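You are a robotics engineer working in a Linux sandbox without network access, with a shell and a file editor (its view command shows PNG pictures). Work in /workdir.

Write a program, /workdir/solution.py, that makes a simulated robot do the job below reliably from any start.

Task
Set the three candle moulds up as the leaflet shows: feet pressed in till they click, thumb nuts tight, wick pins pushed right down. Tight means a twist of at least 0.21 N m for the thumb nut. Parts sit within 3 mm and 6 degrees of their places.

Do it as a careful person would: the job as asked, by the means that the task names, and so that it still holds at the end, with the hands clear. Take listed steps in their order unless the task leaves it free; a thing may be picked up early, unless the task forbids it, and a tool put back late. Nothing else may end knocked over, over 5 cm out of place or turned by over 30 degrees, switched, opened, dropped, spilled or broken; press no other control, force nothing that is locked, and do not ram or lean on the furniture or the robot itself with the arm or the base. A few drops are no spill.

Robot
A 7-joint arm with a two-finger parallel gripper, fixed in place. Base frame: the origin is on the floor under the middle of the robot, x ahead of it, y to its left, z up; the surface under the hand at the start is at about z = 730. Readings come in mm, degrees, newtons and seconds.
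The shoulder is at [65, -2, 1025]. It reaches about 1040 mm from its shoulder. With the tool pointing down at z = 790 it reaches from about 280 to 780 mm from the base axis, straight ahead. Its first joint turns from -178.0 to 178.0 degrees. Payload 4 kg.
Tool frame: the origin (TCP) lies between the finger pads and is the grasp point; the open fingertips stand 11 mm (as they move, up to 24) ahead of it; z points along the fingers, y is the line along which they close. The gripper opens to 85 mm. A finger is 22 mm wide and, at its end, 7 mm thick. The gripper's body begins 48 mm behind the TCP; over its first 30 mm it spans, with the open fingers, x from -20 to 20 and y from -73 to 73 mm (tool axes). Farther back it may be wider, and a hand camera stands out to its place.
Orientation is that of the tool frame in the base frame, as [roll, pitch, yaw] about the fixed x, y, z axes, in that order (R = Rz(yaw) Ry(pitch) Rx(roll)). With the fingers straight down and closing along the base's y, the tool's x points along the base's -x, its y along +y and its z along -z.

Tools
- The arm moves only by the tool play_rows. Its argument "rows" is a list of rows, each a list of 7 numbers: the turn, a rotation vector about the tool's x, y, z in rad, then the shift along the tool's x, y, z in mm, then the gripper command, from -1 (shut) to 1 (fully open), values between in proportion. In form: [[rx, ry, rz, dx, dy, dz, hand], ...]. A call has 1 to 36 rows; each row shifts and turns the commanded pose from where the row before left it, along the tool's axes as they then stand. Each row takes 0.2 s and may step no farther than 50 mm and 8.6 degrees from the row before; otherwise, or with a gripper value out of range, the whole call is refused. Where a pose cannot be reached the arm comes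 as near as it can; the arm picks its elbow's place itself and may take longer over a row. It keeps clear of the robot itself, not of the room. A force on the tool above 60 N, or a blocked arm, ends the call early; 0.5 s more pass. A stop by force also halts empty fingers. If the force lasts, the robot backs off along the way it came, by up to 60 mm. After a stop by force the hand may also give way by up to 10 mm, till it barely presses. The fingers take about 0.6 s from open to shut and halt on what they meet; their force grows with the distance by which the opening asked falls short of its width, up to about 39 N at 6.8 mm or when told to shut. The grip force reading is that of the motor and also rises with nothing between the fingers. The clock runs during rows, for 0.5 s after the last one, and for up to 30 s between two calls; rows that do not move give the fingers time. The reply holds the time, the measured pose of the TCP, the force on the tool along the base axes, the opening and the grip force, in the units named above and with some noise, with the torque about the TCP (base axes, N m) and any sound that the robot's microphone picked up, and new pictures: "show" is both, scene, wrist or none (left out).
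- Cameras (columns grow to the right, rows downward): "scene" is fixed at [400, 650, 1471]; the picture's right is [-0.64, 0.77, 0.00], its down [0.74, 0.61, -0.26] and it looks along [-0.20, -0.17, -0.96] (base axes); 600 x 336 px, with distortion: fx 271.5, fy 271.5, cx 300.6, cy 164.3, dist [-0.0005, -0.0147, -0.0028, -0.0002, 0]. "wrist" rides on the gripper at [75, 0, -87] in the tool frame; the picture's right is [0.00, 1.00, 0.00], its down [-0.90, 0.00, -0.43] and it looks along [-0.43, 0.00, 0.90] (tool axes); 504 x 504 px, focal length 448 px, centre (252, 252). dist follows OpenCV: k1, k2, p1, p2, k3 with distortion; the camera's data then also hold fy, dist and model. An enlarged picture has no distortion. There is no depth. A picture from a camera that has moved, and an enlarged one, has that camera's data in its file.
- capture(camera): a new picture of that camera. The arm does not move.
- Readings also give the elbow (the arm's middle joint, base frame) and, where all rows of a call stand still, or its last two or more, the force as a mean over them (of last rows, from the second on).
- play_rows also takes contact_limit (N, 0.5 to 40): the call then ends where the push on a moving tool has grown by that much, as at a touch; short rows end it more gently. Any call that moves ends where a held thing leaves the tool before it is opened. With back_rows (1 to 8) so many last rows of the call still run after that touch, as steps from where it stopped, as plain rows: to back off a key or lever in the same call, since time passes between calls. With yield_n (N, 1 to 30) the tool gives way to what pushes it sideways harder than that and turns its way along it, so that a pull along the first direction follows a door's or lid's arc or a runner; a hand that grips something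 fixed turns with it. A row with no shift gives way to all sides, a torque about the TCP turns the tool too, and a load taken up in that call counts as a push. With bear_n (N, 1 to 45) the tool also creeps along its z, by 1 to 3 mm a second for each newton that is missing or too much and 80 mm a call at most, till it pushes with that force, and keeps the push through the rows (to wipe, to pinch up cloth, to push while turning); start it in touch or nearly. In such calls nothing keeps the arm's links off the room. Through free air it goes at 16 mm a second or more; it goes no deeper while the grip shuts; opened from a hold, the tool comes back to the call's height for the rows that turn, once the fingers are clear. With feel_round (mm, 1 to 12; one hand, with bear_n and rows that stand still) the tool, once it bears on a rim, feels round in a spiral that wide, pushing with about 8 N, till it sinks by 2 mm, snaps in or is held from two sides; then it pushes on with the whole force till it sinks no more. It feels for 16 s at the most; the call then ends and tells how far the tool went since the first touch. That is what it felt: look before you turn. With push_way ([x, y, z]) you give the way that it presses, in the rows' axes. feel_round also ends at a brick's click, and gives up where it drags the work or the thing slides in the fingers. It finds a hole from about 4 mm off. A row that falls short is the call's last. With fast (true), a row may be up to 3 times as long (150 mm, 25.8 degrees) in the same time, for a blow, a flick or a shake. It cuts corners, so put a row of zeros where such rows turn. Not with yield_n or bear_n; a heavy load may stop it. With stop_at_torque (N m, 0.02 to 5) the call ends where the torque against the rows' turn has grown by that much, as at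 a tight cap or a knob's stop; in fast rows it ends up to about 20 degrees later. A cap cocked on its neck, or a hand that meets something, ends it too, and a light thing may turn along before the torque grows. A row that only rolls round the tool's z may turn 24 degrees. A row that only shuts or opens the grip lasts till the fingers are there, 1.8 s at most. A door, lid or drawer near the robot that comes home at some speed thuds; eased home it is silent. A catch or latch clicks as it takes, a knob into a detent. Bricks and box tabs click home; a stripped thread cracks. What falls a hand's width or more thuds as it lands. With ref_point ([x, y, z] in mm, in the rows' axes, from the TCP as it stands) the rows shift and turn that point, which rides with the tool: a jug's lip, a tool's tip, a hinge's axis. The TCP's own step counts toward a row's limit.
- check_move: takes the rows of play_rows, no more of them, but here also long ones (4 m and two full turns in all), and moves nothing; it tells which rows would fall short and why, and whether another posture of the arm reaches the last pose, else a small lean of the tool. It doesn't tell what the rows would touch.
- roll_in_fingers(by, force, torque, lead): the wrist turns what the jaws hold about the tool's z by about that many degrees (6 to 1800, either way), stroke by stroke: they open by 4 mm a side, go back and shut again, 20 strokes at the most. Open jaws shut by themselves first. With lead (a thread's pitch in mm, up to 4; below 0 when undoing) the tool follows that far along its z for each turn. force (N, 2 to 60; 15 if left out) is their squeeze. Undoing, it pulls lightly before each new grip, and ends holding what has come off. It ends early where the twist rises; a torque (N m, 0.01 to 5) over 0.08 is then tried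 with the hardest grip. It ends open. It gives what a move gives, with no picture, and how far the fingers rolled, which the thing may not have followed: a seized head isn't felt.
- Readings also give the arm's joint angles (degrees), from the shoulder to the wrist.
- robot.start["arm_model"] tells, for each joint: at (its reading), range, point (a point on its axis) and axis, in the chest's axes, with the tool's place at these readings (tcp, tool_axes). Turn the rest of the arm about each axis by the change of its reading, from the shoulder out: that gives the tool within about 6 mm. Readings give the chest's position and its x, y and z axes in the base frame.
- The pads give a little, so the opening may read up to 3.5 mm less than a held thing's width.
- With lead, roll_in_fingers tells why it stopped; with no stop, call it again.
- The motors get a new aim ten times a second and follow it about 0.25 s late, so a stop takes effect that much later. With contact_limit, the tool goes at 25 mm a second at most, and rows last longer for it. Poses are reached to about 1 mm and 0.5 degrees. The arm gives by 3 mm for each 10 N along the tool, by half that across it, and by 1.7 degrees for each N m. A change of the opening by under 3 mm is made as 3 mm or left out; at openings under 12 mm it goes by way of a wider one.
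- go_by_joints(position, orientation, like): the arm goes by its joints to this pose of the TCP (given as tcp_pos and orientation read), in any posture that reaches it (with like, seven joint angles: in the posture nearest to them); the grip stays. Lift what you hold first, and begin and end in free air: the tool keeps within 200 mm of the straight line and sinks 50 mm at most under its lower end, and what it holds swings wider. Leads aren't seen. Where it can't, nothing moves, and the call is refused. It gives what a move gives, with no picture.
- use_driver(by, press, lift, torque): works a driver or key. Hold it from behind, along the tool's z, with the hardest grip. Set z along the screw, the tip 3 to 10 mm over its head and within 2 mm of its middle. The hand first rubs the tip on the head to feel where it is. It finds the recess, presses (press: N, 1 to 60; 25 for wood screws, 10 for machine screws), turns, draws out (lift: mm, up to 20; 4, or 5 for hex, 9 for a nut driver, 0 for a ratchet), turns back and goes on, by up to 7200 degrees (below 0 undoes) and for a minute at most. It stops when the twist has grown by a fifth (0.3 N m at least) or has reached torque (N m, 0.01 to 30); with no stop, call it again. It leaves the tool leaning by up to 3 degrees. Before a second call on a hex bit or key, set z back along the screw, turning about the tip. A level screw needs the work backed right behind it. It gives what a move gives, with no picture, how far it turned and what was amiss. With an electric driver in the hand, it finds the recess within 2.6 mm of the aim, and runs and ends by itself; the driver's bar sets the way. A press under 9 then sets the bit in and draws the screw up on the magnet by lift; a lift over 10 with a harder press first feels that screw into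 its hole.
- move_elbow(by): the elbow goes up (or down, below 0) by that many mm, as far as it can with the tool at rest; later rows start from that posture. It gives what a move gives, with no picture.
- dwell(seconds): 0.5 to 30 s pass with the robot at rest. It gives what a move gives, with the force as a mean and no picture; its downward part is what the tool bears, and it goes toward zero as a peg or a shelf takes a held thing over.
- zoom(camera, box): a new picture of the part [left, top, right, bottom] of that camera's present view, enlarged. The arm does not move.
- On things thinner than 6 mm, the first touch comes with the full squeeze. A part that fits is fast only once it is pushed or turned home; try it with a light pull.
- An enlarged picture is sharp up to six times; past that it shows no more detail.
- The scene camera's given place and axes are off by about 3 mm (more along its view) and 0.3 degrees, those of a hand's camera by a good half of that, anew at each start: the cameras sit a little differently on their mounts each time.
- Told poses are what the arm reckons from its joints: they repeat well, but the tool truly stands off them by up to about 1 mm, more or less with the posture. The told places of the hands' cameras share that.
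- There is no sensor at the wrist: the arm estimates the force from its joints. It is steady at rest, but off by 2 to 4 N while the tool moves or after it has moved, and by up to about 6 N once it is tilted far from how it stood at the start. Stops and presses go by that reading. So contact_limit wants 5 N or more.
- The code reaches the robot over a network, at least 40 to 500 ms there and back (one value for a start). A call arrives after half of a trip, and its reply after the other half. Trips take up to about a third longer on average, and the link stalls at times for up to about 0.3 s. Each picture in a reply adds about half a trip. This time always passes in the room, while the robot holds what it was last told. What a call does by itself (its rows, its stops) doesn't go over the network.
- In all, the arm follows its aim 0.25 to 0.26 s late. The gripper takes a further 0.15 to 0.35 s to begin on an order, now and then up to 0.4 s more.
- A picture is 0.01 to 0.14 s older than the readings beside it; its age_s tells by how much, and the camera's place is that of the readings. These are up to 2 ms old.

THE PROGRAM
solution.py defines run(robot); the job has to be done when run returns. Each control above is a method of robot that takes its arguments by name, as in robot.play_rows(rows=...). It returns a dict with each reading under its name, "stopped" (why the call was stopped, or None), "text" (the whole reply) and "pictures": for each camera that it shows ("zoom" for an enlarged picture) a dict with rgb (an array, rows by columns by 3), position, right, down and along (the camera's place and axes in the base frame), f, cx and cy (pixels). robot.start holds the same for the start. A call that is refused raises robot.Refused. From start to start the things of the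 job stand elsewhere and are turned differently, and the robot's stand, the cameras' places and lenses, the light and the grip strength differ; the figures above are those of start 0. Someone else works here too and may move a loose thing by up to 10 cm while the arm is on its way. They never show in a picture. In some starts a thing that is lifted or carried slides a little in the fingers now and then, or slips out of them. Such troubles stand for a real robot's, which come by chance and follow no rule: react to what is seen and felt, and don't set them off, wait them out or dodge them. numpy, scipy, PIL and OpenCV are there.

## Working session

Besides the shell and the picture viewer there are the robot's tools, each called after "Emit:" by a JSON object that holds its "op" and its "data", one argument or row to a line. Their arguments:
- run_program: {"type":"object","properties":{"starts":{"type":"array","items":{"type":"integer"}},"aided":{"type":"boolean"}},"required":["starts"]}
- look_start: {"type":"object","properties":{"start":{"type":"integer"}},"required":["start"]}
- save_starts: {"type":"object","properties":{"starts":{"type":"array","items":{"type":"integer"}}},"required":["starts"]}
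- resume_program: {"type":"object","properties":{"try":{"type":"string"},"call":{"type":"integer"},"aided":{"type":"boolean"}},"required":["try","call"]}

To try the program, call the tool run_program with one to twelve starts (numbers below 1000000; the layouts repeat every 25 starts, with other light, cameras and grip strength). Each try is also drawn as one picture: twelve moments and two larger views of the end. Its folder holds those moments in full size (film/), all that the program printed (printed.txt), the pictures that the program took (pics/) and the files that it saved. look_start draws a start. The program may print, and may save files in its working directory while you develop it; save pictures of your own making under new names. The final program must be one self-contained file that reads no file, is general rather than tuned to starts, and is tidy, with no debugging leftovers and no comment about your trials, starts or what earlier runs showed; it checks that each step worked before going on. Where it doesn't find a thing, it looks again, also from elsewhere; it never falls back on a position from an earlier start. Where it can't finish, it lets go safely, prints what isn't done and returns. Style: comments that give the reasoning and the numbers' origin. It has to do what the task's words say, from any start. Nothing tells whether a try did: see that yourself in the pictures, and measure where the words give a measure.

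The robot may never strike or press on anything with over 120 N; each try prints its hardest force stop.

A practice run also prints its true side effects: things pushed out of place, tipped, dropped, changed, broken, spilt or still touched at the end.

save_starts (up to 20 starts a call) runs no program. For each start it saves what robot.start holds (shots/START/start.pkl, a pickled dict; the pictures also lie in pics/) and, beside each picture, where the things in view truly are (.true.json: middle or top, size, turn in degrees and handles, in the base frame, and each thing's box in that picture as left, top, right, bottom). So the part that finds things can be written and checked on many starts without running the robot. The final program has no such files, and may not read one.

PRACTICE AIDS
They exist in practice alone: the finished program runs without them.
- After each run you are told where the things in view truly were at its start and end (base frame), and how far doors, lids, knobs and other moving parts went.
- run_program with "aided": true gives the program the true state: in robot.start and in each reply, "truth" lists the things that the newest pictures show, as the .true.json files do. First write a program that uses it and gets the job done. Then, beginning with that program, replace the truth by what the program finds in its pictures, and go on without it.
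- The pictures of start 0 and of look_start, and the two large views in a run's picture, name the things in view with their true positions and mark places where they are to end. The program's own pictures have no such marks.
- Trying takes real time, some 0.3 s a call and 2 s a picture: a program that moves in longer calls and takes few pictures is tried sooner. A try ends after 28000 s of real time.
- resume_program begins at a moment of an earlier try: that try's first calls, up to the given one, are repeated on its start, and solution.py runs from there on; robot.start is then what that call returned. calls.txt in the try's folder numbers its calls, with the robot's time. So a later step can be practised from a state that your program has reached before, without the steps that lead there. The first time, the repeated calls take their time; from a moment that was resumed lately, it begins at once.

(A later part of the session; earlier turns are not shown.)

```bash
cd /workdir && cat src/a_shapes.py src/c_arm.py
```

```text
"""Sets up the candle mould set as its leaflet shows: feet, tubes, bridge, thumb nuts, wick pins.

Every part has a known shape, whose edges are fitted to pictures of the hand's camera. A part is
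measured where it lies, again in the fingers, and its place is measured just before it goes in.
Parts that lie on their side, lean, or are too far off for an upright hand are first stood on a
free spot of the board. Units are mm, degrees and newtons; a pose is a 4 x 4 matrix in the base
frame.
"""
import itertools
import re
from collections import Counter
from contextlib import suppress
from functools import cached_property, partial
from typing import NamedTuple

import cv2
import numpy as np
from scipy import ndimage
from scipy.spatial import cKDTree
from scipy.spatial.transform import Rotation

# ------------------------------------------------------------------------------------------------
# Poses
# ------------------------------------------------------------------------------------------------

UP = np.array([0.0, 0.0, 1.0])
EYE = np.eye(3)
DOWN = np.diag([1.0, -1.0, -1.0])   # the tool pointing down, its camera on the +x side


def first(items):
    return items[0]


def unit(v):
    return v / np.maximum(np.linalg.norm(v, axis=-1, keepdims=True), 1e-9)


def wrap(angle):
    return (angle + 180) % 360 - 180


def turn(axis, angle):
    """Rotation matrix about an axis (a vector, or 0, 1, 2 for x, y, z)."""
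    axis = EYE[axis] if isinstance(axis, int) else unit(np.asarray(axis, float))
    return cv2.Rodrigues(axis * np.radians(angle))[0]


def pose(place=(0, 0, 0), axes=EYE):
    T = np.eye(4)
    T[:3, :3], T[:3, 3] = axes, place
    return T


def inverse(T):
    return pose(-T[:3, :3].T @ T[:3, 3], T[:3, :3].T)


def apply(T, points):
    return np.asarray(points) @ T[:3, :3].T + T[:3, 3]


def shifted(T, by):
    return pose(T[:3, 3] + by, T[:3, :3])


def backed(T, by):
    return shifted(T, -by * T[:3, 2])


def turned(T, R, about):
    return pose(R @ (T[:3, 3] - about) + about, R @ T[:3, :3])


def angle_between(a, b):
    return np.degrees(np.arccos(np.clip(unit(a) @ unit(b), -1, 1)))


def distance(A, B):
    return np.linalg.norm(A[:3, 3] - B[:3, 3])


def turn_between(A, B):
    return np.degrees(np.arccos(np.clip((np.trace(A[:3, :3].T @ B[:3, :3]) - 1) / 2, -1, 1)))


def heading(v):
    return np.degrees(np.arctan2(v[1], v[0]))


def swing(a, b):
    """The smallest rotation that takes direction a to direction b."""
    axis = np.cross(a, b)
    return turn(axis if np.linalg.norm(axis) > 1e-9 else 0, angle_between(a, b))


def levelled(T, z):
    return pose([*T[:2, 3], z], turn(2, heading(T[:3, 0])))


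def grid(T, half, step):
    """Points that fill a rectangle with these half sides, round the origin of the frame T."""
    x, y = (np.arange(-h, h + 0.01, step) for h in np.broadcast_to(half, 2))
    return apply(T, np.stack(np.meshgrid(x, y, [0.0], indexing="ij"), axis=-1).reshape(-1, 3))


# ------------------------------------------------------------------------------------------------
# Shapes. All sizes were measured in enlarged pictures of the parts, to about 0.2 mm. A shape's
# origin is the middle of its underside, as it stands in the finished set.
# ------------------------------------------------------------------------------------------------

TABLE_Z = 730.0
BOARD_THICK = 9.0
BOARD_Z = TABLE_Z + BOARD_THICK
BOARD_HALF = np.array([290.0, 170.0])
PLATE_HALF = np.array([137.0, 39.8])
PLATE_THICK = 12.0
SEAT_HIGH = 6.0
FLANGE_HIGH = 17.0
FOOT_HIGH = 28.0
TUBE_LONG = 80.0
POST_X = 124.0
POST_TOP = 140.3
BRIDGE_THICK = 14.0
BRIDGE_Z = PLATE_THICK + FLANGE_HIGH + TUBE_LONG    # the bridge lies on the tubes
NUT_HIGH = 16.0
THREAD_LEAD = 1.25                                  # the posts are M8
THREAD_RUN = 7.4                                    # a nut's way to the bridge, by counting turns
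PIN_ROD = 100.0
PIN_LONG = 121.0
HOLDER_HIGH = 40.0
HOLDER_PLACE = (0, 134, BOARD_THICK)                # the pins' holder is fixed to the board
HOLDER_HOLES = (-60, 0, 60)
ROUND = 32                                          # sides that stand for a circle

# For each mould: its sides, half its flange's width, and its seat's place along the plate.
MOULDS = {"square": (4, 24.5, -75.0), "round": (ROUND, 27.0, 0.0), "six-sided": (6, 26.5, 75.0)}


def lathe(sides, profile, creases=(), ribs=(), x=0.0, stretch=(1, 1)):
    """Faces and edges of a many-sided body with this profile of (half width, height) pairs.

    The rings listed in creases, and the corners along the stretches listed in ribs, always show
    in a picture. Other edges have too little contrast, and count only where they form an outline.
    """
    a = 2 * np.pi * (np.arange(sides) + (0.5 if sides % 4 == 0 else 0)) / sides
    ring = np.c_[np.cos(a), np.sin(a)] / np.cos(np.pi / sides) * stretch
    V = np.array([np.c_[ring * r + [x, 0], np.full(sides, z)] for r, z in profile])
    W = np.roll(V, -1, axis=1)
    faces = np.stack([V[:-1], W[:-1], W[1:], V[1:]], axis=2)
    N = unit(np.cross(faces[:, :, 2] - faces[:, :, 0], faces[:, :, 3] - faces[:, :, 1]))
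    edges = [(V[i, k], W[i, k], N[i - 1, k], N[i, k], i in creases)
             for i in range(1, len(profile) - 1) for k in range(sides)]
    edges += [(V[i, k], V[i + 1, k], N[i, k - 1], N[i, k], i in ribs and sides <= 6)
              for i in range(len(profile) - 1) for k in range(sides)]
    return faces.reshape(-1, 4, 3), [e for e in edges if e[2] @ e[3] < 0.9999]


def block(half, high, **marks):
    return lathe(4, [(0, 0), (1, 0), (1, high), (0, high)], stretch=half, **marks)


def hole(radius, x, z, side):
    """The mouth of a hole in a face at height z that looks up (side 1) or down (side -1)."""
    profile = [(radius + 0.1, z), (radius, z), (radius, z - 0.1 * side)][::side]
    return lathe(16, profile, creases=[1], x=x)


def face_points(face, gap):
    a, b, c, d = face
    u = np.linspace(0, 1, 2 + int(max(np.linalg.norm([b - a, c - d], axis=1)) / gap))[:, None, None]
    v = np.linspace(0, 1, 2 + int(np.linalg.norm(d - a) / gap))[:, None]
    return ((a + u * (b - a)) * (1 - v) + (d + u * (c - d)) * v).reshape(-1, 3)


def thinned(points, cell):
    """One point for each cube of this size: the one farthest out from the points' middle."""
    points = points[np.argsort(-np.linalg.norm(points - points.mean(axis=0), axis=1))]
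    return points[np.unique(np.round(points / cell), axis=0, return_index=True)[1]]


class Shape:
    """Faces that hide things, points along the edges, and a cloud of points on the surface."""

    def __init__(self, pieces, gap=2.0):
        self.pieces = pieces
        self.faces = np.concatenate([faces for faces, _ in pieces])
        a, b, n1, n2, crease = map(np.array, zip(*[e for _, edges in pieces for e in edges]))
        counts = np.maximum(1, np.round(np.linalg.norm(b - a, axis=1) / gap)).astype(int)
        i = np.repeat(np.arange(len(a)), counts)
        t = np.concatenate([(np.arange(n) + 0.5) / n for n in counts])
        self.points = a[i] + t[:, None] * (b - a)[i]
        self.tangents, self.crease = unit(b - a)[i], crease[i]
        self.normals = n1[i], n2[i]
        corners = self.faces.reshape(-1, 3)
        self.low, self.high = corners.min(axis=0), corners.max(axis=0)
        self.middle = (self.low + self.high) / 2
        self.radius = np.linalg.norm(corners - self.middle, axis=1).max()
        self.cloud = thinned(np.concatenate([face_points(face, 3) for face in self.faces]), 4)


def joined(members):
    """One shape made of several, each given with its pose."""
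    return Shape([(apply(T, faces), [(*apply(T, [a, b]), T[:3, :3] @ n1, T[:3, :3] @ n2, crease)
                                     for a, b, n1, n2, crease in edges])
                  for shape, T in members for faces, edges in shape.pieces], gap=2.5)


def foot_shape(sides, r):
    spigot = r - 6.5
    return Shape([lathe(sides, [(0, 0), (r - 0.8, 0), (r, 0.8), (r, FLANGE_HIGH),
                                (spigot, FLANGE_HIGH), (spigot, 23.9), (spigot - 2.5, FOOT_HIGH),
                                (12, FOOT_HIGH), (2.55, 16.6), (2.55, 0), (3, 0)],
                        creases=[3, 4, 6, 7, 8, 9], ribs=[2])])


def tube_shape(sides, r):
    outer, inner = r - 3, r - 6
    return Shape([lathe(sides, [(inner, 1), (inner, 0), (outer, 0), (outer, TUBE_LONG),
                                (inner, TUBE_LONG), (inner, 1)], creases=[1, 2, 3, 4], ribs=[2])])


def plate_shape():
    z, top = PLATE_THICK, PLATE_THICK + SEAT_HIGH
    seats = [lathe(sides, [(r + 4, z), (r + 3.6, z), (r + 3.6, top), (r + 3.1, top),
                           (r + 0.6, top - 2.3), (r + 0.6, z), (r, z)], creases=[1, 5], x=x)
             for sides, r, x in MOULDS.values()]
    posts = [lathe(16, [(3.85, z), (3.85, POST_TOP - 0.9), (3, POST_TOP), (0, POST_TOP)],
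                   creases=[2], x=x) for x in (-POST_X, POST_X)]
    return Shape(seats + posts + [block(PLATE_HALF, z - 0.5)], gap=3)


def bridge_shape():
    holes = [(4.25, -POST_X), (4.25, POST_X)] + [(2.1, x) for _, _, x in MOULDS.values()]
    return Shape([block((137.5, 12), BRIDGE_THICK, creases=[1, 2])]
                 + [hole(r, x, z, side) for r, x in holes
                    for z, side in ((BRIDGE_THICK, 1), (0, -1))], gap=3)


PLATE = plate_shape()
BRIDGE = bridge_shape()
BOARD = Shape([block(BOARD_HALF, BOARD_THICK)], gap=8)
HOLDER = Shape([block((85, 15), HOLDER_HIGH)], gap=3)
NUT = Shape([lathe(12, [(4.2, 2), (4.2, 1.2), (5.3, 0), (7.9, 0), (7.9, 5.8), (13.5, 5.8),
                        (14.5, 6.8), (14.5, 15), (13.5, NUT_HIGH), (4.4, NUT_HIGH), (4.2, 2)],
                   creases=[1, 3, 6, 8, 9])], gap=1.5)
PIN = Shape([lathe(24, [(0, 0), (2, 0), (2, PIN_ROD), (5.8, PIN_ROD), (7.4, 101),
                        (7.4, 116.5), (5, PIN_LONG), (0, PIN_LONG)], creases=[6])])


# ------------------------------------------------------------------------------------------------
# The arm and the hand
# ------------------------------------------------------------------------------------------------

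# From robot.start["arm_model"]. The arm is straight at 735 mm; its wrist bends by 117 degrees and
# rolls by 175 at the most. The limits here leave room for small corrections.
SHOULDER = np.array([60.0, 0.0, 1025.0])
UPPER_ARM, FOREARM, WRIST_TO_TCP = 420.8, 314.4, 309.5
SHORTEST, LONGEST, BEND_LIMIT, TWIST_LIMIT = 250.0, 732.0, 113.0, 155.0
LEAN_LIMIT = 58.0       # leaning farther from upright, the hand's body would come down on things
LEFTMOST = 75.0         # the robot's mast stands at a heading of 120 degrees, with a wide head
WIDE_OPEN = 85.0
CLEAR_Z = 1070.0        # above everything: the leaflet's top is at 1000
CAMERA = pose((75, 0, -87), turn(2, 90) @ turn(0, -25.5))   # in the tool, as the manual gives it


class Trouble(Exception):
    """A step did not go as it should."""


class FellShort(Trouble):
    """The arm didn't get to a pose that should be in its reach."""


class PlateMoved(Trouble):
    """The base plate isn't where it was."""


def fingertip(opening):
    """How far the fingertips stand ahead of the TCP. The fingers swing on links 57.5 mm long."""
    return np.sqrt(57.5 ** 2 - (opening / 2 - 5.5) ** 2) - 33


def hand_boxes(opening):
    """Boxes round the hand in tool axes, as x, y and z ranges, measured in pictures of it."""
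    tip, y = fingertip(opening), opening / 2
    finger = [[(-11, 11), (y, y + 7.5), (tip - 38, tip)],           # pad
              [(-8, 8), (y + 7, y + 15), (tip - 38, tip - 7)],      # its backing
              [(-16, 16), (y - 3, y + 31), (tip - 56, tip - 36)],   # knuckle
              [(-20, 20), (0, max(y + 31, 66)), (-98, tip - 56)]]   # links
    other = [[x, (-far, -near), z] for x, (near, far), z in finger]
    body = [[(-20, 20), (-40, 40), (-98, -48)],                     # palm
            [(-38, 38), (-38, 38), (-300, -95)],                    # motor and wrist
            [(-55, -37), (-17, 17), (-120, -84)],                   # box on the motor's back
            [(62, 98), (-17, 17), (-116, -82)],                     # camera
            [(38, 64), (-10, 10), (-126, -103)],                    # its bracket
            [(37, 82), (-47, 47), (-162, -135)]]                    # housing on the wrist
    return np.array(finger + other + body, float)


def box_corners(boxes):
    return np.stack([boxes[:, [0, 1, 2], pick] for pick in itertools.product((0, 1), repeat=3)], 1)


def box_faces(boxes):
    sides = [[0, 1, 3, 2], [4, 6, 7, 5], [0, 4, 5, 1], [2, 3, 7, 6], [0, 2, 6, 4], [1, 5, 7, 3]]
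    return box_corners(boxes)[:, sides].reshape(-1, 4, 3)


def to_course(T, roll=0.0):
    """A pose as the wrist's place, the tool's lean, and its twist against the arm's heading.

    The twist is about the last joint's angle, and is given within half a turn of roll. Straight
    lines in these numbers stay in reach and don't wind that joint past its stop.
    """
    wrist, lean = T[:3, 3] - WRIST_TO_TCP * T[:3, 2], swing(-UP, T[:3, 2])
    twist = heading(lean.T @ T[:3, 0]) - heading(wrist - SHOULDER)
    return np.r_[wrist, cv2.Rodrigues(lean)[0].ravel()[:2], roll + wrap(twist - roll)]


def from_course(course):
    R = (cv2.Rodrigues(np.r_[course[3:5], 0])[0]
         @ turn(2, course[5] + heading(course[:3] - SHOULDER)) @ DOWN)
    return pose(course[:3] + WRIST_TO_TCP * R[:, 2], R)


def strain(T):
    """How awkward a pose is for the arm with its elbow up; infinite if it is out of reach."""
    if -T[2, 2] < np.cos(np.radians(LEAN_LIMIT)):
        return np.inf
    course = to_course(T)
    out, twist, lean = course[:3] - SHOULDER, abs(course[5]), angle_between(T[:3, 2], -UP)
    stretch = np.linalg.norm(out)
    if not SHORTEST < stretch < LONGEST or twist > TWIST_LIMIT:
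        return np.inf
    droop = np.arccos((stretch ** 2 + FOREARM ** 2 - UPPER_ARM ** 2) / (2 * stretch * FOREARM))
    aside = unit(np.cross(UP, out))
    forearm = turn(aside, np.degrees(droop)) @ unit(out)
    bend = angle_between(forearm, T[:3, 2])
    if bend > BEND_LIMIT:
        return np.inf
    inward = 90 - angle_between(np.cross(aside, forearm), T[:3, 2])     # near 0 it may turn over
    return (max(stretch - 705, 0) / 4 + max(290 - stretch, 0) / 10 + max(twist - 100, 0) / 25
            + max(bend - 102, 0) / 5 + np.clip(15 - inward, 0, 25) / 5 + (lean / 25) ** 2
            + max(heading(out) - LEFTMOST - 10, 0) / 6)


def within_stretch(course, stretch=720.0):
    """The course point, drawn in toward the robot if the arm would be too short for it."""
    out = course[:3] - SHOULDER
    share = np.sqrt(stretch ** 2 - out[2] ** 2) / np.hypot(*out[:2])
    return np.r_[SHOULDER[:2] + out[:2] * min(share, 1), course[2:]]


def steps_between(a, b, step=36.0):
    """Poses from course point a to b, at most this many mm and 7.5 degrees apart."""
    for count in itertools.count(1):
        poses = [from_course(a + (b - a) * t) for t in np.linspace(0, 1, count + 1)]
        if all(np.linalg.norm(A[:3, 3] - B[:3, 3]) <= step and turn_between(A, B) <= 7.5
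               for A, B in itertools.pairwise(poses)):
            return poses[1:]


def overview(point):
    """The tool's pose from which the camera looks down on a point, 430 mm away and above all things.

    The point shows a little above the picture's middle, clear of the fingers. The camera looks
    straight down at 550 mm from the shoulder, and inward or outward elsewhere, as the arm allows.
    Far to the left it looks aside, so that the arm stays away from the mast.
    """
    out = point[:2] - SHOULDER[:2]
    pitch = np.clip(25.5 + (np.linalg.norm(out) - 550) / 25, 12, 42)
    aside = 0.5 * max(heading(out) - LEFTMOST, 0)
    R = turn(2, heading(out)) @ turn(0, aside) @ DOWN @ turn(1, pitch)
    T = pose(np.r_[point[:2], TABLE_Z + 30] - R @ apply(CAMERA, [0, -40, 430]), R)
    return from_course(within_stretch(to_course(T)))


class Arm:
    """The robot's controls in terms of poses. Every move is reckoned from the measured pose."""

    def __init__(self, robot):
        self.robot = robot
        self.opening = WIDE_OPEN
        self.mount = np.eye(4)      # how the camera truly sits against its told place
        self.offset = np.eye(4)     # from the tool's told pose to the one that the camera's implies
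        self.sounds = []
        self.read(robot.start)

    def read(self, reply):
        axes = Rotation.from_euler("xyz", reply["orientation"], degrees=True).as_matrix()
        self.told = pose(reply["tcp_pos"], axes)
        self.tool = self.told @ self.offset
        self.sounds += re.findall("snap|click|pop|thud|crack", str(reply.get("heard")))
        self.joints = *_, forearm, bend, self.roll = reply["joint angles"]
        self.turned_over = bend < 0 and abs(forearm) > 90
        self.width, self.stopped = reply["gripper_width"], reply["stopped"]
        return self.stopped

    def follow(self, poses, **options):
        """Plays a row to each pose. Returns why the arm stopped early, if it did."""
        rows = []
        for A, B in itertools.pairwise([self.tool] + poses):
            step = inverse(A) @ B
            rows.append([*map(float, Rotation.from_matrix(step[:3, :3]).as_rotvec()),
                         *map(float, step[:3, 3]), float(self.opening / WIDE_OPEN * 2 - 1)])
        for start in range(0, len(rows), 36):
            if self.read(self.robot.play_rows(rows=rows[start:start + 36], **options)):
                break
        return self.stopped

    def line(self, goal, step=20.0, **options):
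        """Moves straight to a nearby pose, this many mm a row."""
        shift = goal[:3, 3] - self.tool[:3, 3]
        spin = Rotation.from_matrix(goal[:3, :3] @ self.tool[:3, :3].T).as_rotvec()
        count = int(max(np.linalg.norm(shift) / step, np.degrees(np.linalg.norm(spin)) / 6)) + 1
        poses = [pose(self.tool[:3, 3] + shift * t, cv2.Rodrigues(spin * t)[0] @ self.tool[:3, :3])
                 for t in np.arange(1, count + 1) / count]
        return self.follow(poses, **options)

    def shift(self, by, **options):
        return self.line(shifted(self.tool, by), **options)

    def glide(self, goal, heights):
        """Comes down on a pose through these heights above it.

        The joints' friction leaves each move about 0.5 mm off, partly by chance. Making up only
        part of the miss in each step evens that out, where making up all of it would swing.
        """
        self.line(shifted(goal, heights[0] * UP))
        for height in heights[1:]:
            self.shift((goal[:3, 3] - self.tool[:3, 3]) * [0.6, 0.6, 1] + height * UP)

    def retreat(self, by):
        """Draws the open hand back. The robot may take that for the loss of a part, and stop once."""
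        goal = backed(self.tool, by)
        if self.line(goal):
            self.line(goal)

    def pose_at(self, joints):
        """The tool's pose at these joint angles."""
        start = self.robot.start
        model = start["arm_model"]
        T = pose(model["tcp"], np.transpose(model["tool_axes"]))
        for i in reversed(range(7)):
            T = turned(T, turn(model["axis"][i], joints[i] - model["at"][i]), model["point"][i])
        return pose(start["chest position"], np.transpose(start["chest axes"])) @ T

    def untangle(self):
        """Goes up, and by the joints into the usual posture: elbow up, wrist bent down.

        The elbow may swing aside till the wrist meets its stops, and a wrist that passes through
        straight may turn over. That can only be undone by way of a straight wrist, and in short
        hops, as the robot won't stray far from a straight line.
        """
        self.shift(max(CLEAR_Z - self.tool[2, 3], 0) * UP)
        ahead = min(heading(self.tool[:3, 3] - SHOULDER), LEFTMOST - 15)
        forearm, roll = np.clip(self.joints[4::2], -150, 150)
        stages = np.array([self.joints, [ahead, 0, 0, 105, forearm, 0, roll],
                           [ahead, 0, 0, 105, 0, 10, 0], [ahead, 15, 0, 90, 0, 75, 0]])
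        hops = [joints for a, b in itertools.pairwise(stages)
                for joints in np.linspace(a, b, int(abs(b - a).max() / 20) + 2)[1:]]
        if min(self.pose_at(joints)[2, 3] for joints in hops) < 960:    # it may sink by 50 mm more
            return
        for joints in hops:
            T = self.pose_at(joints)
            angles = Rotation.from_matrix(T[:3, :3]).as_euler("xyz", degrees=True)
            with suppress(self.robot.Refused):
                self.read(self.robot.go_by_joints(position=T[:3, 3].tolist(),
                                                  orientation=angles.tolist(), like=joints.tolist()))

    def grip(self, opening):
        self.opening = float(np.clip(opening, 0, WIDE_OPEN))
        self.follow([self.tool])

    def screw(self, angle, torque):
        """Turns a nut on. Returns how far the fingers went, and whether this twist stopped them."""
        reply = self.robot.roll_in_fingers(by=float(angle), torque=torque, lead=THREAD_LEAD)
        return reply["fingers rolled"], "torque asked" in str(self.read(reply))

    def look(self, at=None):
        """A view from the hand's camera, or one enlarged four times round this point."""
        if at is None:
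            picture = self.robot.capture(camera="wrist")["pictures"]["wrist"]
        else:
            x, y, z = apply(inverse(self.tool @ CAMERA), at)
            corner = np.clip(np.array([x, y]) / z * 448 + 252 - 63, 0, 504 - 126).astype(int)
            box = [*corner.tolist(), *(corner + 126).tolist()]
            picture = self.robot.zoom(camera="wrist", box=box)["pictures"]["zoom"]
        view = View(picture)
        view.camera = view.told @ self.mount
        # The told poses of tool and camera differ by up to 1 mm, by the posture. Things are
        # measured from the camera's, so the tool's is brought into line with that.
        if at is None:
            self.tool = view.told @ inverse(CAMERA)
            self.offset = inverse(self.told) @ self.tool
        view.hand = view.cover = apply(self.tool, box_faces(hand_boxes(self.width)[:8]))
        return view
```

```bash
cd /workdir && cat src/d_scene.py
```

```text
# ------------------------------------------------------------------------------------------------
# The parts, the free space, and plans that keep to it
# ------------------------------------------------------------------------------------------------

PLAY = 10.0     # the fingers open this much wider than a part: 5 mm a side, for errors of about 1
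GATE = 60.0     # from this far back the camera sees a whole part, clear of the fingers
LIFT = 50.0     # draws a pin out of its holder, which is 40 mm high
ROOMY = 14.0    # the distance kept from things on the way
# What a plan costs at best (see Room.cost): the fingertips always come close to what a part goes on.
USUAL_COST = {"foot": 4, "tube": 3, "bridge": 10, "nut": 4, "pin": 20}
# The tilts at which a part rests. The hand turns it by 110 degrees at the most, so one that is
# upside down goes onto its side first; where there is no room for that, it is moved as it lies.
TILTS = {"foot": (0, 90, 180), "tube": (0, 90), "bridge": (0,), "nut": (0, 90, 180), "pin": (87,)}


class Grasp(NamedTuple):
    T: np.ndarray       # the tool's pose in the part's frame
    width: float
    pitch: float        # against the part's axis
    cost: float
    direct: bool        # whether the part can go into its place with it
    style: tuple        # the same for grasps that differ only by the part's symmetry


class Part:
    """A part of the set: how it looks, how it may be held, and where it belongs and was last seen.

    tint is its colour against the board's grey (see View.tint); bare metal has none. holds lists
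    pairs of a height on its axis that the pads cover, and how far past it the fingertips go. The
    deepest comes first and is much preferred, as a carried part may slide by some millimetres.
    The tool may pitch by up to lean against that axis while the part goes in. The part first
    touches its place, given in the plate's frame, at entry above its final height, and is let go
    at rest above it.
    """

    def __init__(self, name, shape, sides, width, tint, holds, lean, place, entry, rest=0.0):
        self.name, self.shape, self.sides, self.width = name, shape, sides, width
        self.kind = name.split()[-1]
        self.tint = tint and np.array(tint)
        self.holds, self.lean = holds, lean
        self.place, self.entry, self.rest = pose(place), entry, rest
        self.hold = holds[0][0] * UP
        self.box = np.c_[shape.low, shape.high][None]
        self.turns = [pose(axes=turn(2, angle)) for angle in np.arange(0, 360, 360 / min(sides, 16))]
        self.ends = [np.eye(4)]     # a tube and the bridge are the same upside down
        if self.kind in ("tube", "bridge"):
            self.ends.append(turned(np.eye(4), turn(0, 180), shape.middle))
        self.T = None
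        self.placed = self.done = False
        self.fast = False           # clicked in or on its thread: a pull would drag the plate along
        self.failed = []            # tool poses from which taking it has gone wrong
        self.moves = 0              # how often it has been set down for a better grip
        self.gap, self.firm = THREAD_RUN, 0     # a nut's way to go, and how often it felt tight

    def like(self, T, other):
        """The pose that looks the same as T and is turned least from the other one."""
        T = min((T @ end @ spin for end in self.ends for spin in self.turns),
                key=lambda A: turn_between(A, other))
        if self.sides == ROUND:
            T = pose(T[:3, 3], swing(other[:3, 2], T[:3, 2]) @ other[:3, :3])
        return T

    @cached_property
    def grasps(self):
        """All ways to bring the pads onto two opposite sides.

        Weak grasps are shallow, near a pad's edge, near the end of a side, or across corners. They
        are for parts that lie badly, and only serve to stand them up; but a pin can't stand, and
        needs little grip.
        """
        sides = [(0, self.width, 0)]
        if self.sides == 6:
            sides.append((30, self.width / np.cos(np.radians(30)), 0))
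        if self.sides <= 4:
            sides += [(0, self.width, way * self.shape.high[0] * 0.6) for way in (-1, 1)]
        grasps = []
        for (angle, width, along), pitch, (rank, (height, bite)), aside in itertools.product(
                sides, np.arange(-180, 180, 7.5), enumerate(self.holds), (0, -6, 6, -9, 9)):
            weak = (width != self.width) + (along != 0) + (bite < 4) + (aside / 6) ** 2
            shallow = rank * (0.5 if self.kind == "tube" else 4)    # a tube has length to spare
            direct = abs(pitch) <= self.lean and (not weak or self.kind == "pin")
            R = turn(2, angle) @ DOWN @ turn(1, pitch)
            T = pose([along, 0, height] + R @ [aside, 0, bite - fingertip(width)], R)
            grasps += [Grasp(spin @ T, width, pitch, shallow + 2 * weak, direct,
                             (angle, pitch, rank, aside, along)) for spin in self.turns]
        return grasps


def rested(part, R):
    """The part turned by R and touching the level z = 0, with the place to hold it over the origin."""
    return pose([*-(R @ part.hold)[:2], -(part.shape.cloud @ R[2]).min()], R)


def make_parts():
    """The parts in the leaflet's order."""
    red, blue, green = (0.9, -0.15), (-0.45, 0.45), (-0.55, -0.5)
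    # Fingers that hold a foot deep can't follow it into its seat: it drops the last few mm.
    feet = [Part(f"{name} foot", foot_shape(sides, r), sides, 2 * r, tint,
                 [(11, 7), (12, 6), (14, 5), (16, 4.5)], 16, (x, 0, PLATE_THICK), SEAT_HIGH, 5.0)
            for (name, (sides, r, x)), tint in zip(MOULDS.items(), (red, blue, green))]
    tubes = [Part(f"{name} tube", tube_shape(sides, r), sides, 2 * r - 6, None,
                  [(60, 10), (68, 10), (48, 10)], 16, (x, 0, PLATE_THICK + FLANGE_HIGH),
                  FOOT_HIGH - FLANGE_HIGH)
             for name, (sides, r, x) in MOULDS.items()]
    bridge = Part("bridge", BRIDGE, 2, 24, (0.12, -0.2), [(8, 5), (10, 3), (11, 2)], 8,
                  (0, 0, BRIDGE_Z), POST_TOP - BRIDGE_Z)
    top = BRIDGE_Z + BRIDGE_THICK
    # A nut slides down its post till the thread takes it.
    nuts = [Part("thumb nut", NUT, 12, 29, (0.1, -0.45), [(10, 6.5), (11, 5), (11, 2.5)], 8,
                 (x, 0, top), POST_TOP - top, 6.8) for x in (-POST_X, POST_X)]
    pins = [Part("wick pin", PIN, ROUND, 14.8, (0.2, -0.2), [(111, 7), (113, 6), (113, 3)], 45,
                 (x, 0, top - PIN_ROD), PIN_ROD, 4.0) for _, _, x in MOULDS.values()]
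    return feet + tubes + [bridge] + nuts + pins


class Scene:
    """What is known to stand where."""

    def __init__(self):
        self.parts = make_parts()
        self.board = self.holder = self.plate = None
        self.grey = self.table_tint = None  # the tints of board and table, in this camera and light
        self.assembly = PLATE               # the plate with the parts that are on it
        self.clutter = np.zeros((0, 3))     # points on things that don't belong to the set

    def of_kind(self, kind):
        return [part for part in self.parts if part.kind == kind]

    def move_plate(self, plate):
        for part in self.parts:
            if part.placed:
                part.T = plate @ inverse(self.plate) @ part.T
        self.plate = plate

    def mark(self, part, placed):
        part.placed = placed
        self.assembly = joined([(PLATE, np.eye(4))] + [(p.shape, inverse(self.plate) @ p.T)
                                                       for p in self.parts if p.placed])

    def accept(self, part, T):
        """Whether T is the part's place, or a little above it. If so, it now counts as placed."""
        place = part.like(self.plate @ part.place, T)
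        *aside, above = apply(inverse(place) @ T, part.hold) - part.hold
        askew = part.kind != "nut" and turn_between(place, T) > 12
        if (askew or np.hypot(*aside) > 2.5 or angle_between(T[:3, 2], UP) > 7
                or not -3 < above < (27 if part.kind == "pin" else part.rest + 2.5)):
            return False
        part.T = levelled(T, place[2, 3] + (max(above, 0) if part.rest else 0))
        self.mark(part, True)
        return True

    def places(self, part):
        """The poses in which a part may be let go."""
        return [shifted(self.plate @ part.place @ spin, part.rest * UP) for spin in part.turns]

    def haunts(self, part):
        """Poses in which to look for a part first: the last one known, and the holder's holes."""
        poses = [] if part.T is None else [part.T]
        if part.kind == "pin":
            others = [pin.T for pin in self.of_kind("pin") if pin is not part and pin.T is not None]
            holes = [self.holder @ pose([x, 0, 0]) for x in HOLDER_HOLES]
            poses += [hole for hole in holes if all(distance(hole, T) > 20 for T in others)]
        return poses

    def things(self, without=None):
        things = [(PLATE, self.plate), (HOLDER, self.holder)]
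        things += [(part.shape, part.T) for part in self.parts if part is not without]
        return [(shape, T) for shape, T in things if T is not None]

    def faces(self, without=None):
        return np.concatenate([apply(T, shape.faces) for shape, T in self.things(without)])

    def ground(self, points, border=0.0):
        """The height of the table, the board or the seats' rims under these points."""
        height = np.full(len(points), TABLE_Z)
        for T, half, high in ((self.board, BOARD_HALF, BOARD_THICK),
                              (self.plate, PLATE_HALF, PLATE_THICK + SEAT_HIGH)):
            if T is not None:
                over = (abs(apply(inverse(T), points)[:, :2]) < half + border).all(axis=1)
                height[over] = T[2, 3] + high
        return height

    def tops(self, points, part):
        """The height at which a part would come to lie at these points, on whatever is there."""
        cloud = np.concatenate([apply(T, shape.cloud) for shape, T in self.things(part)
                                if shape is not PLATE])
        under = cKDTree(cloud[:, :2]).query_ball_point(points[:, :2], part.width / 3)
        return np.array([cloud[i, 2].max(initial=z) for i, z in zip(under, self.ground(points))])


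class Room:
    """The free space, as it is with one part taken out."""

    def __init__(self, scene, without=None):
        self.scene = scene
        points = np.concatenate([apply(T, shape.cloud) for shape, T in scene.things(without)]
                                + [scene.clutter])
        self.points = points[points[:, 2] > scene.ground(points, 1) + 1]

    def gaps(self, T, boxes):
        """How far these boxes at T are above the ground, and from other things (30 mm at most)."""
        corners = box_corners(boxes)
        edges = (corners[:, [0, 1, 2, 3, 0, 1, 4, 5]] + corners[:, [4, 5, 6, 7, 2, 3, 6, 7]]) / 2
        outer = apply(T, np.concatenate([corners, edges], axis=1).reshape(-1, 3))
        low, high = boxes[..., 0], boxes[..., 1]
        points = apply(inverse(T), self.points)
        near = ((points > low.min(axis=0) - 30) & (points < high.max(axis=0) + 30)).all(axis=1)
        outside = np.maximum(abs(points[near, None] - (low + high) / 2) - (high - low) / 2, 0)
        return ((outer[:, 2] - self.scene.ground(outer, 3)).min(),
                np.sqrt((outside ** 2).sum(axis=2).min(initial=30 ** 2)))

    def cost(self, T, width, rise, limit=np.inf):
        """How awkward it is to grip or let go at T; infinite where it would be over the limit.

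        The open hand comes or goes along its axis, and the shut hand straight up by rise.
        """
        back = [backed(T, by) for by in (0, 20, 40, GATE)]
        raised = [shifted(T, height * UP) for height in np.arange(rise, 5, -25)]
        cost, least = max(map(strain, back + raised)), np.inf
        for A, opening in [(T, width)] + [(A, width + PLAY) for A in back] + [
                (A, width) for A in raised]:
            if cost + 25 / least >= limit:
                return np.inf
            above, aside = self.gaps(A, hand_boxes(opening))
            if above < 1.5 or aside < 2:
                return np.inf
            least = min(least, aside)
        return cost + 25 / least

    def best_spot(self, G, width, spots, rise):
        """Of these poses for a part held with the tool at G, the handiest, after its cost."""
        best = np.inf, None
        for least, spot in sorted(((strain(spot @ G), spot) for spot in spots), key=first):
            if least + 25 / 30 >= best[0]:
                break
            best = min(best, (self.cost(spot @ G, width, rise, best[0]), spot), key=first)
        return best

    def free_spots(self, part, tilt=0):
        """Poses for a part on the roomiest few spots of the board within easy reach.

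        A part that isn't upright has to lie so that the leaning hand can turn it further. It may
        drop the last 3 mm, since the fingers that turn a nut over stand out past it.
        """
        board = self.scene.board
        corners = apply(self.scene.plate, grid(np.eye(4), PLATE_HALF, 19.9))
        things = cKDTree(np.r_[self.points, corners][:, :2])
        points = grid(shifted(board, BOARD_THICK * UP), BOARD_HALF - 50, 20)
        merit = (np.minimum(things.query(points[:, :2])[0], 90)
                 - abs(np.linalg.norm((points - SHOULDER)[:, :2], axis=1) - 460) / 8)
        resting = rested(part, turn(0, tilt))
        onward = [grasp for grasp in part.grasps if abs(abs(grasp.pitch) - tilt + 45) < 8
                  and abs((resting @ grasp.T)[2, 1]) < 0.01 and apply(
                      resting @ grasp.T, box_corners(hand_boxes(grasp.width)))[..., 2].min() > 1.5]
        onward = sorted(onward, key=lambda grasp: grasp.cost)[:4]
        spots = []
        while len(spots) < 60 and merit.max() > -np.inf:
            point = points[merit.argmax()]
            merit[np.linalg.norm(points - point, axis=1) < 35] = -np.inf
            for yaw in range(0, 360, 15):
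                T = pose(point, board[:3, :3] @ turn(2, yaw)) @ resting
                cloud = apply(T, part.shape.cloud[::3])
                if (things.query(cloud[:, :2])[0].min() > 20
                        and (abs(apply(inverse(board), cloud)[:, :2]) < BOARD_HALF - 10).all()
                        and (not tilt or any(self.cost(T @ grasp.T, grasp.width, LIFT, 10) < np.inf
                                             for grasp in onward))):
                    spots.append(T)
        return [shifted(T @ spin, 3 * UP) for T in spots for spin in part.turns] if tilt else spots

    def plan(self, part, spots, rise, direct):
        """The best way to take a part to one of these poses.

        Returns the cost of taking it, that of setting it down, the part's pose and the grasp.
        """
        options = []
        for T, grasp in itertools.product([part.T @ end for end in part.ends], part.grasps):
            tool = T @ grasp.T
            if (grasp.direct or not direct) and (least := strain(tool)) < np.inf:
                again = sum(turn_between(tool, other) < 25 for other in part.failed)
                options.append((least, grasp.cost + 3 * again, T, grasp))
        best, settings = (np.inf, 0, None, None), {}
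        for least, extra, T, grasp in sorted(options, key=lambda option: sum(option[:2])):
            setting = settings.get(grasp.style, 25 / 30)
            if least + extra + setting + 25 / 30 >= sum(best[:2]):
                continue
            taking = extra + self.cost(T @ grasp.T, grasp.width, LIFT,
                                       sum(best[:2]) - extra - setting)
            if taking < np.inf:
                if grasp.style not in settings:
                    settings[grasp.style] = self.best_spot(grasp.T, grasp.width, spots, rise)[0]
                best = min(best, (taking, settings[grasp.style], T, grasp),
                           key=lambda option: sum(option[:2]))
        return best

    def route(self, start, roll, goal, opening, load=None):
        """The lowest way from start to goal that keeps clear: up, across and down.

        load is a held part's pose in the tool and its box. Each leg ends with a rest, since the
        arm follows a quarter of a second late and would cut the corner.
        """
        def gap(T):
            return min(*self.gaps(T, hand_boxes(opening)),
                       *(self.gaps(T @ load[0], load[1]) if load else [np.inf]))

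        a, b = to_course(start, roll), to_course(goal)
        needs = min(gap(start) - 1, ROOMY), ROOMY, min(gap(goal) - 1, ROOMY)
        best = -np.inf, None
        for rise in range(0, 280, 15):
            top = max(a[2], b[2]) + rise
            corners = [a] + [within_stretch(np.r_[c[:2], top, c[3:]]) for c in (a, b)] + [b]
            legs = [steps_between(p, q) for p, q in itertools.pairwise(corners)]
            spare = min(gap(T) - need for leg, need in zip(legs, needs) for T in leg)
            if spare > best[0]:
                best = spare, [T for leg in legs for T in leg + leg[-1:]]
            if spare >= 0:
                break
        if best[0] < -ROOMY / 2:
            raise Trouble("no free way")
        return best[1]
```

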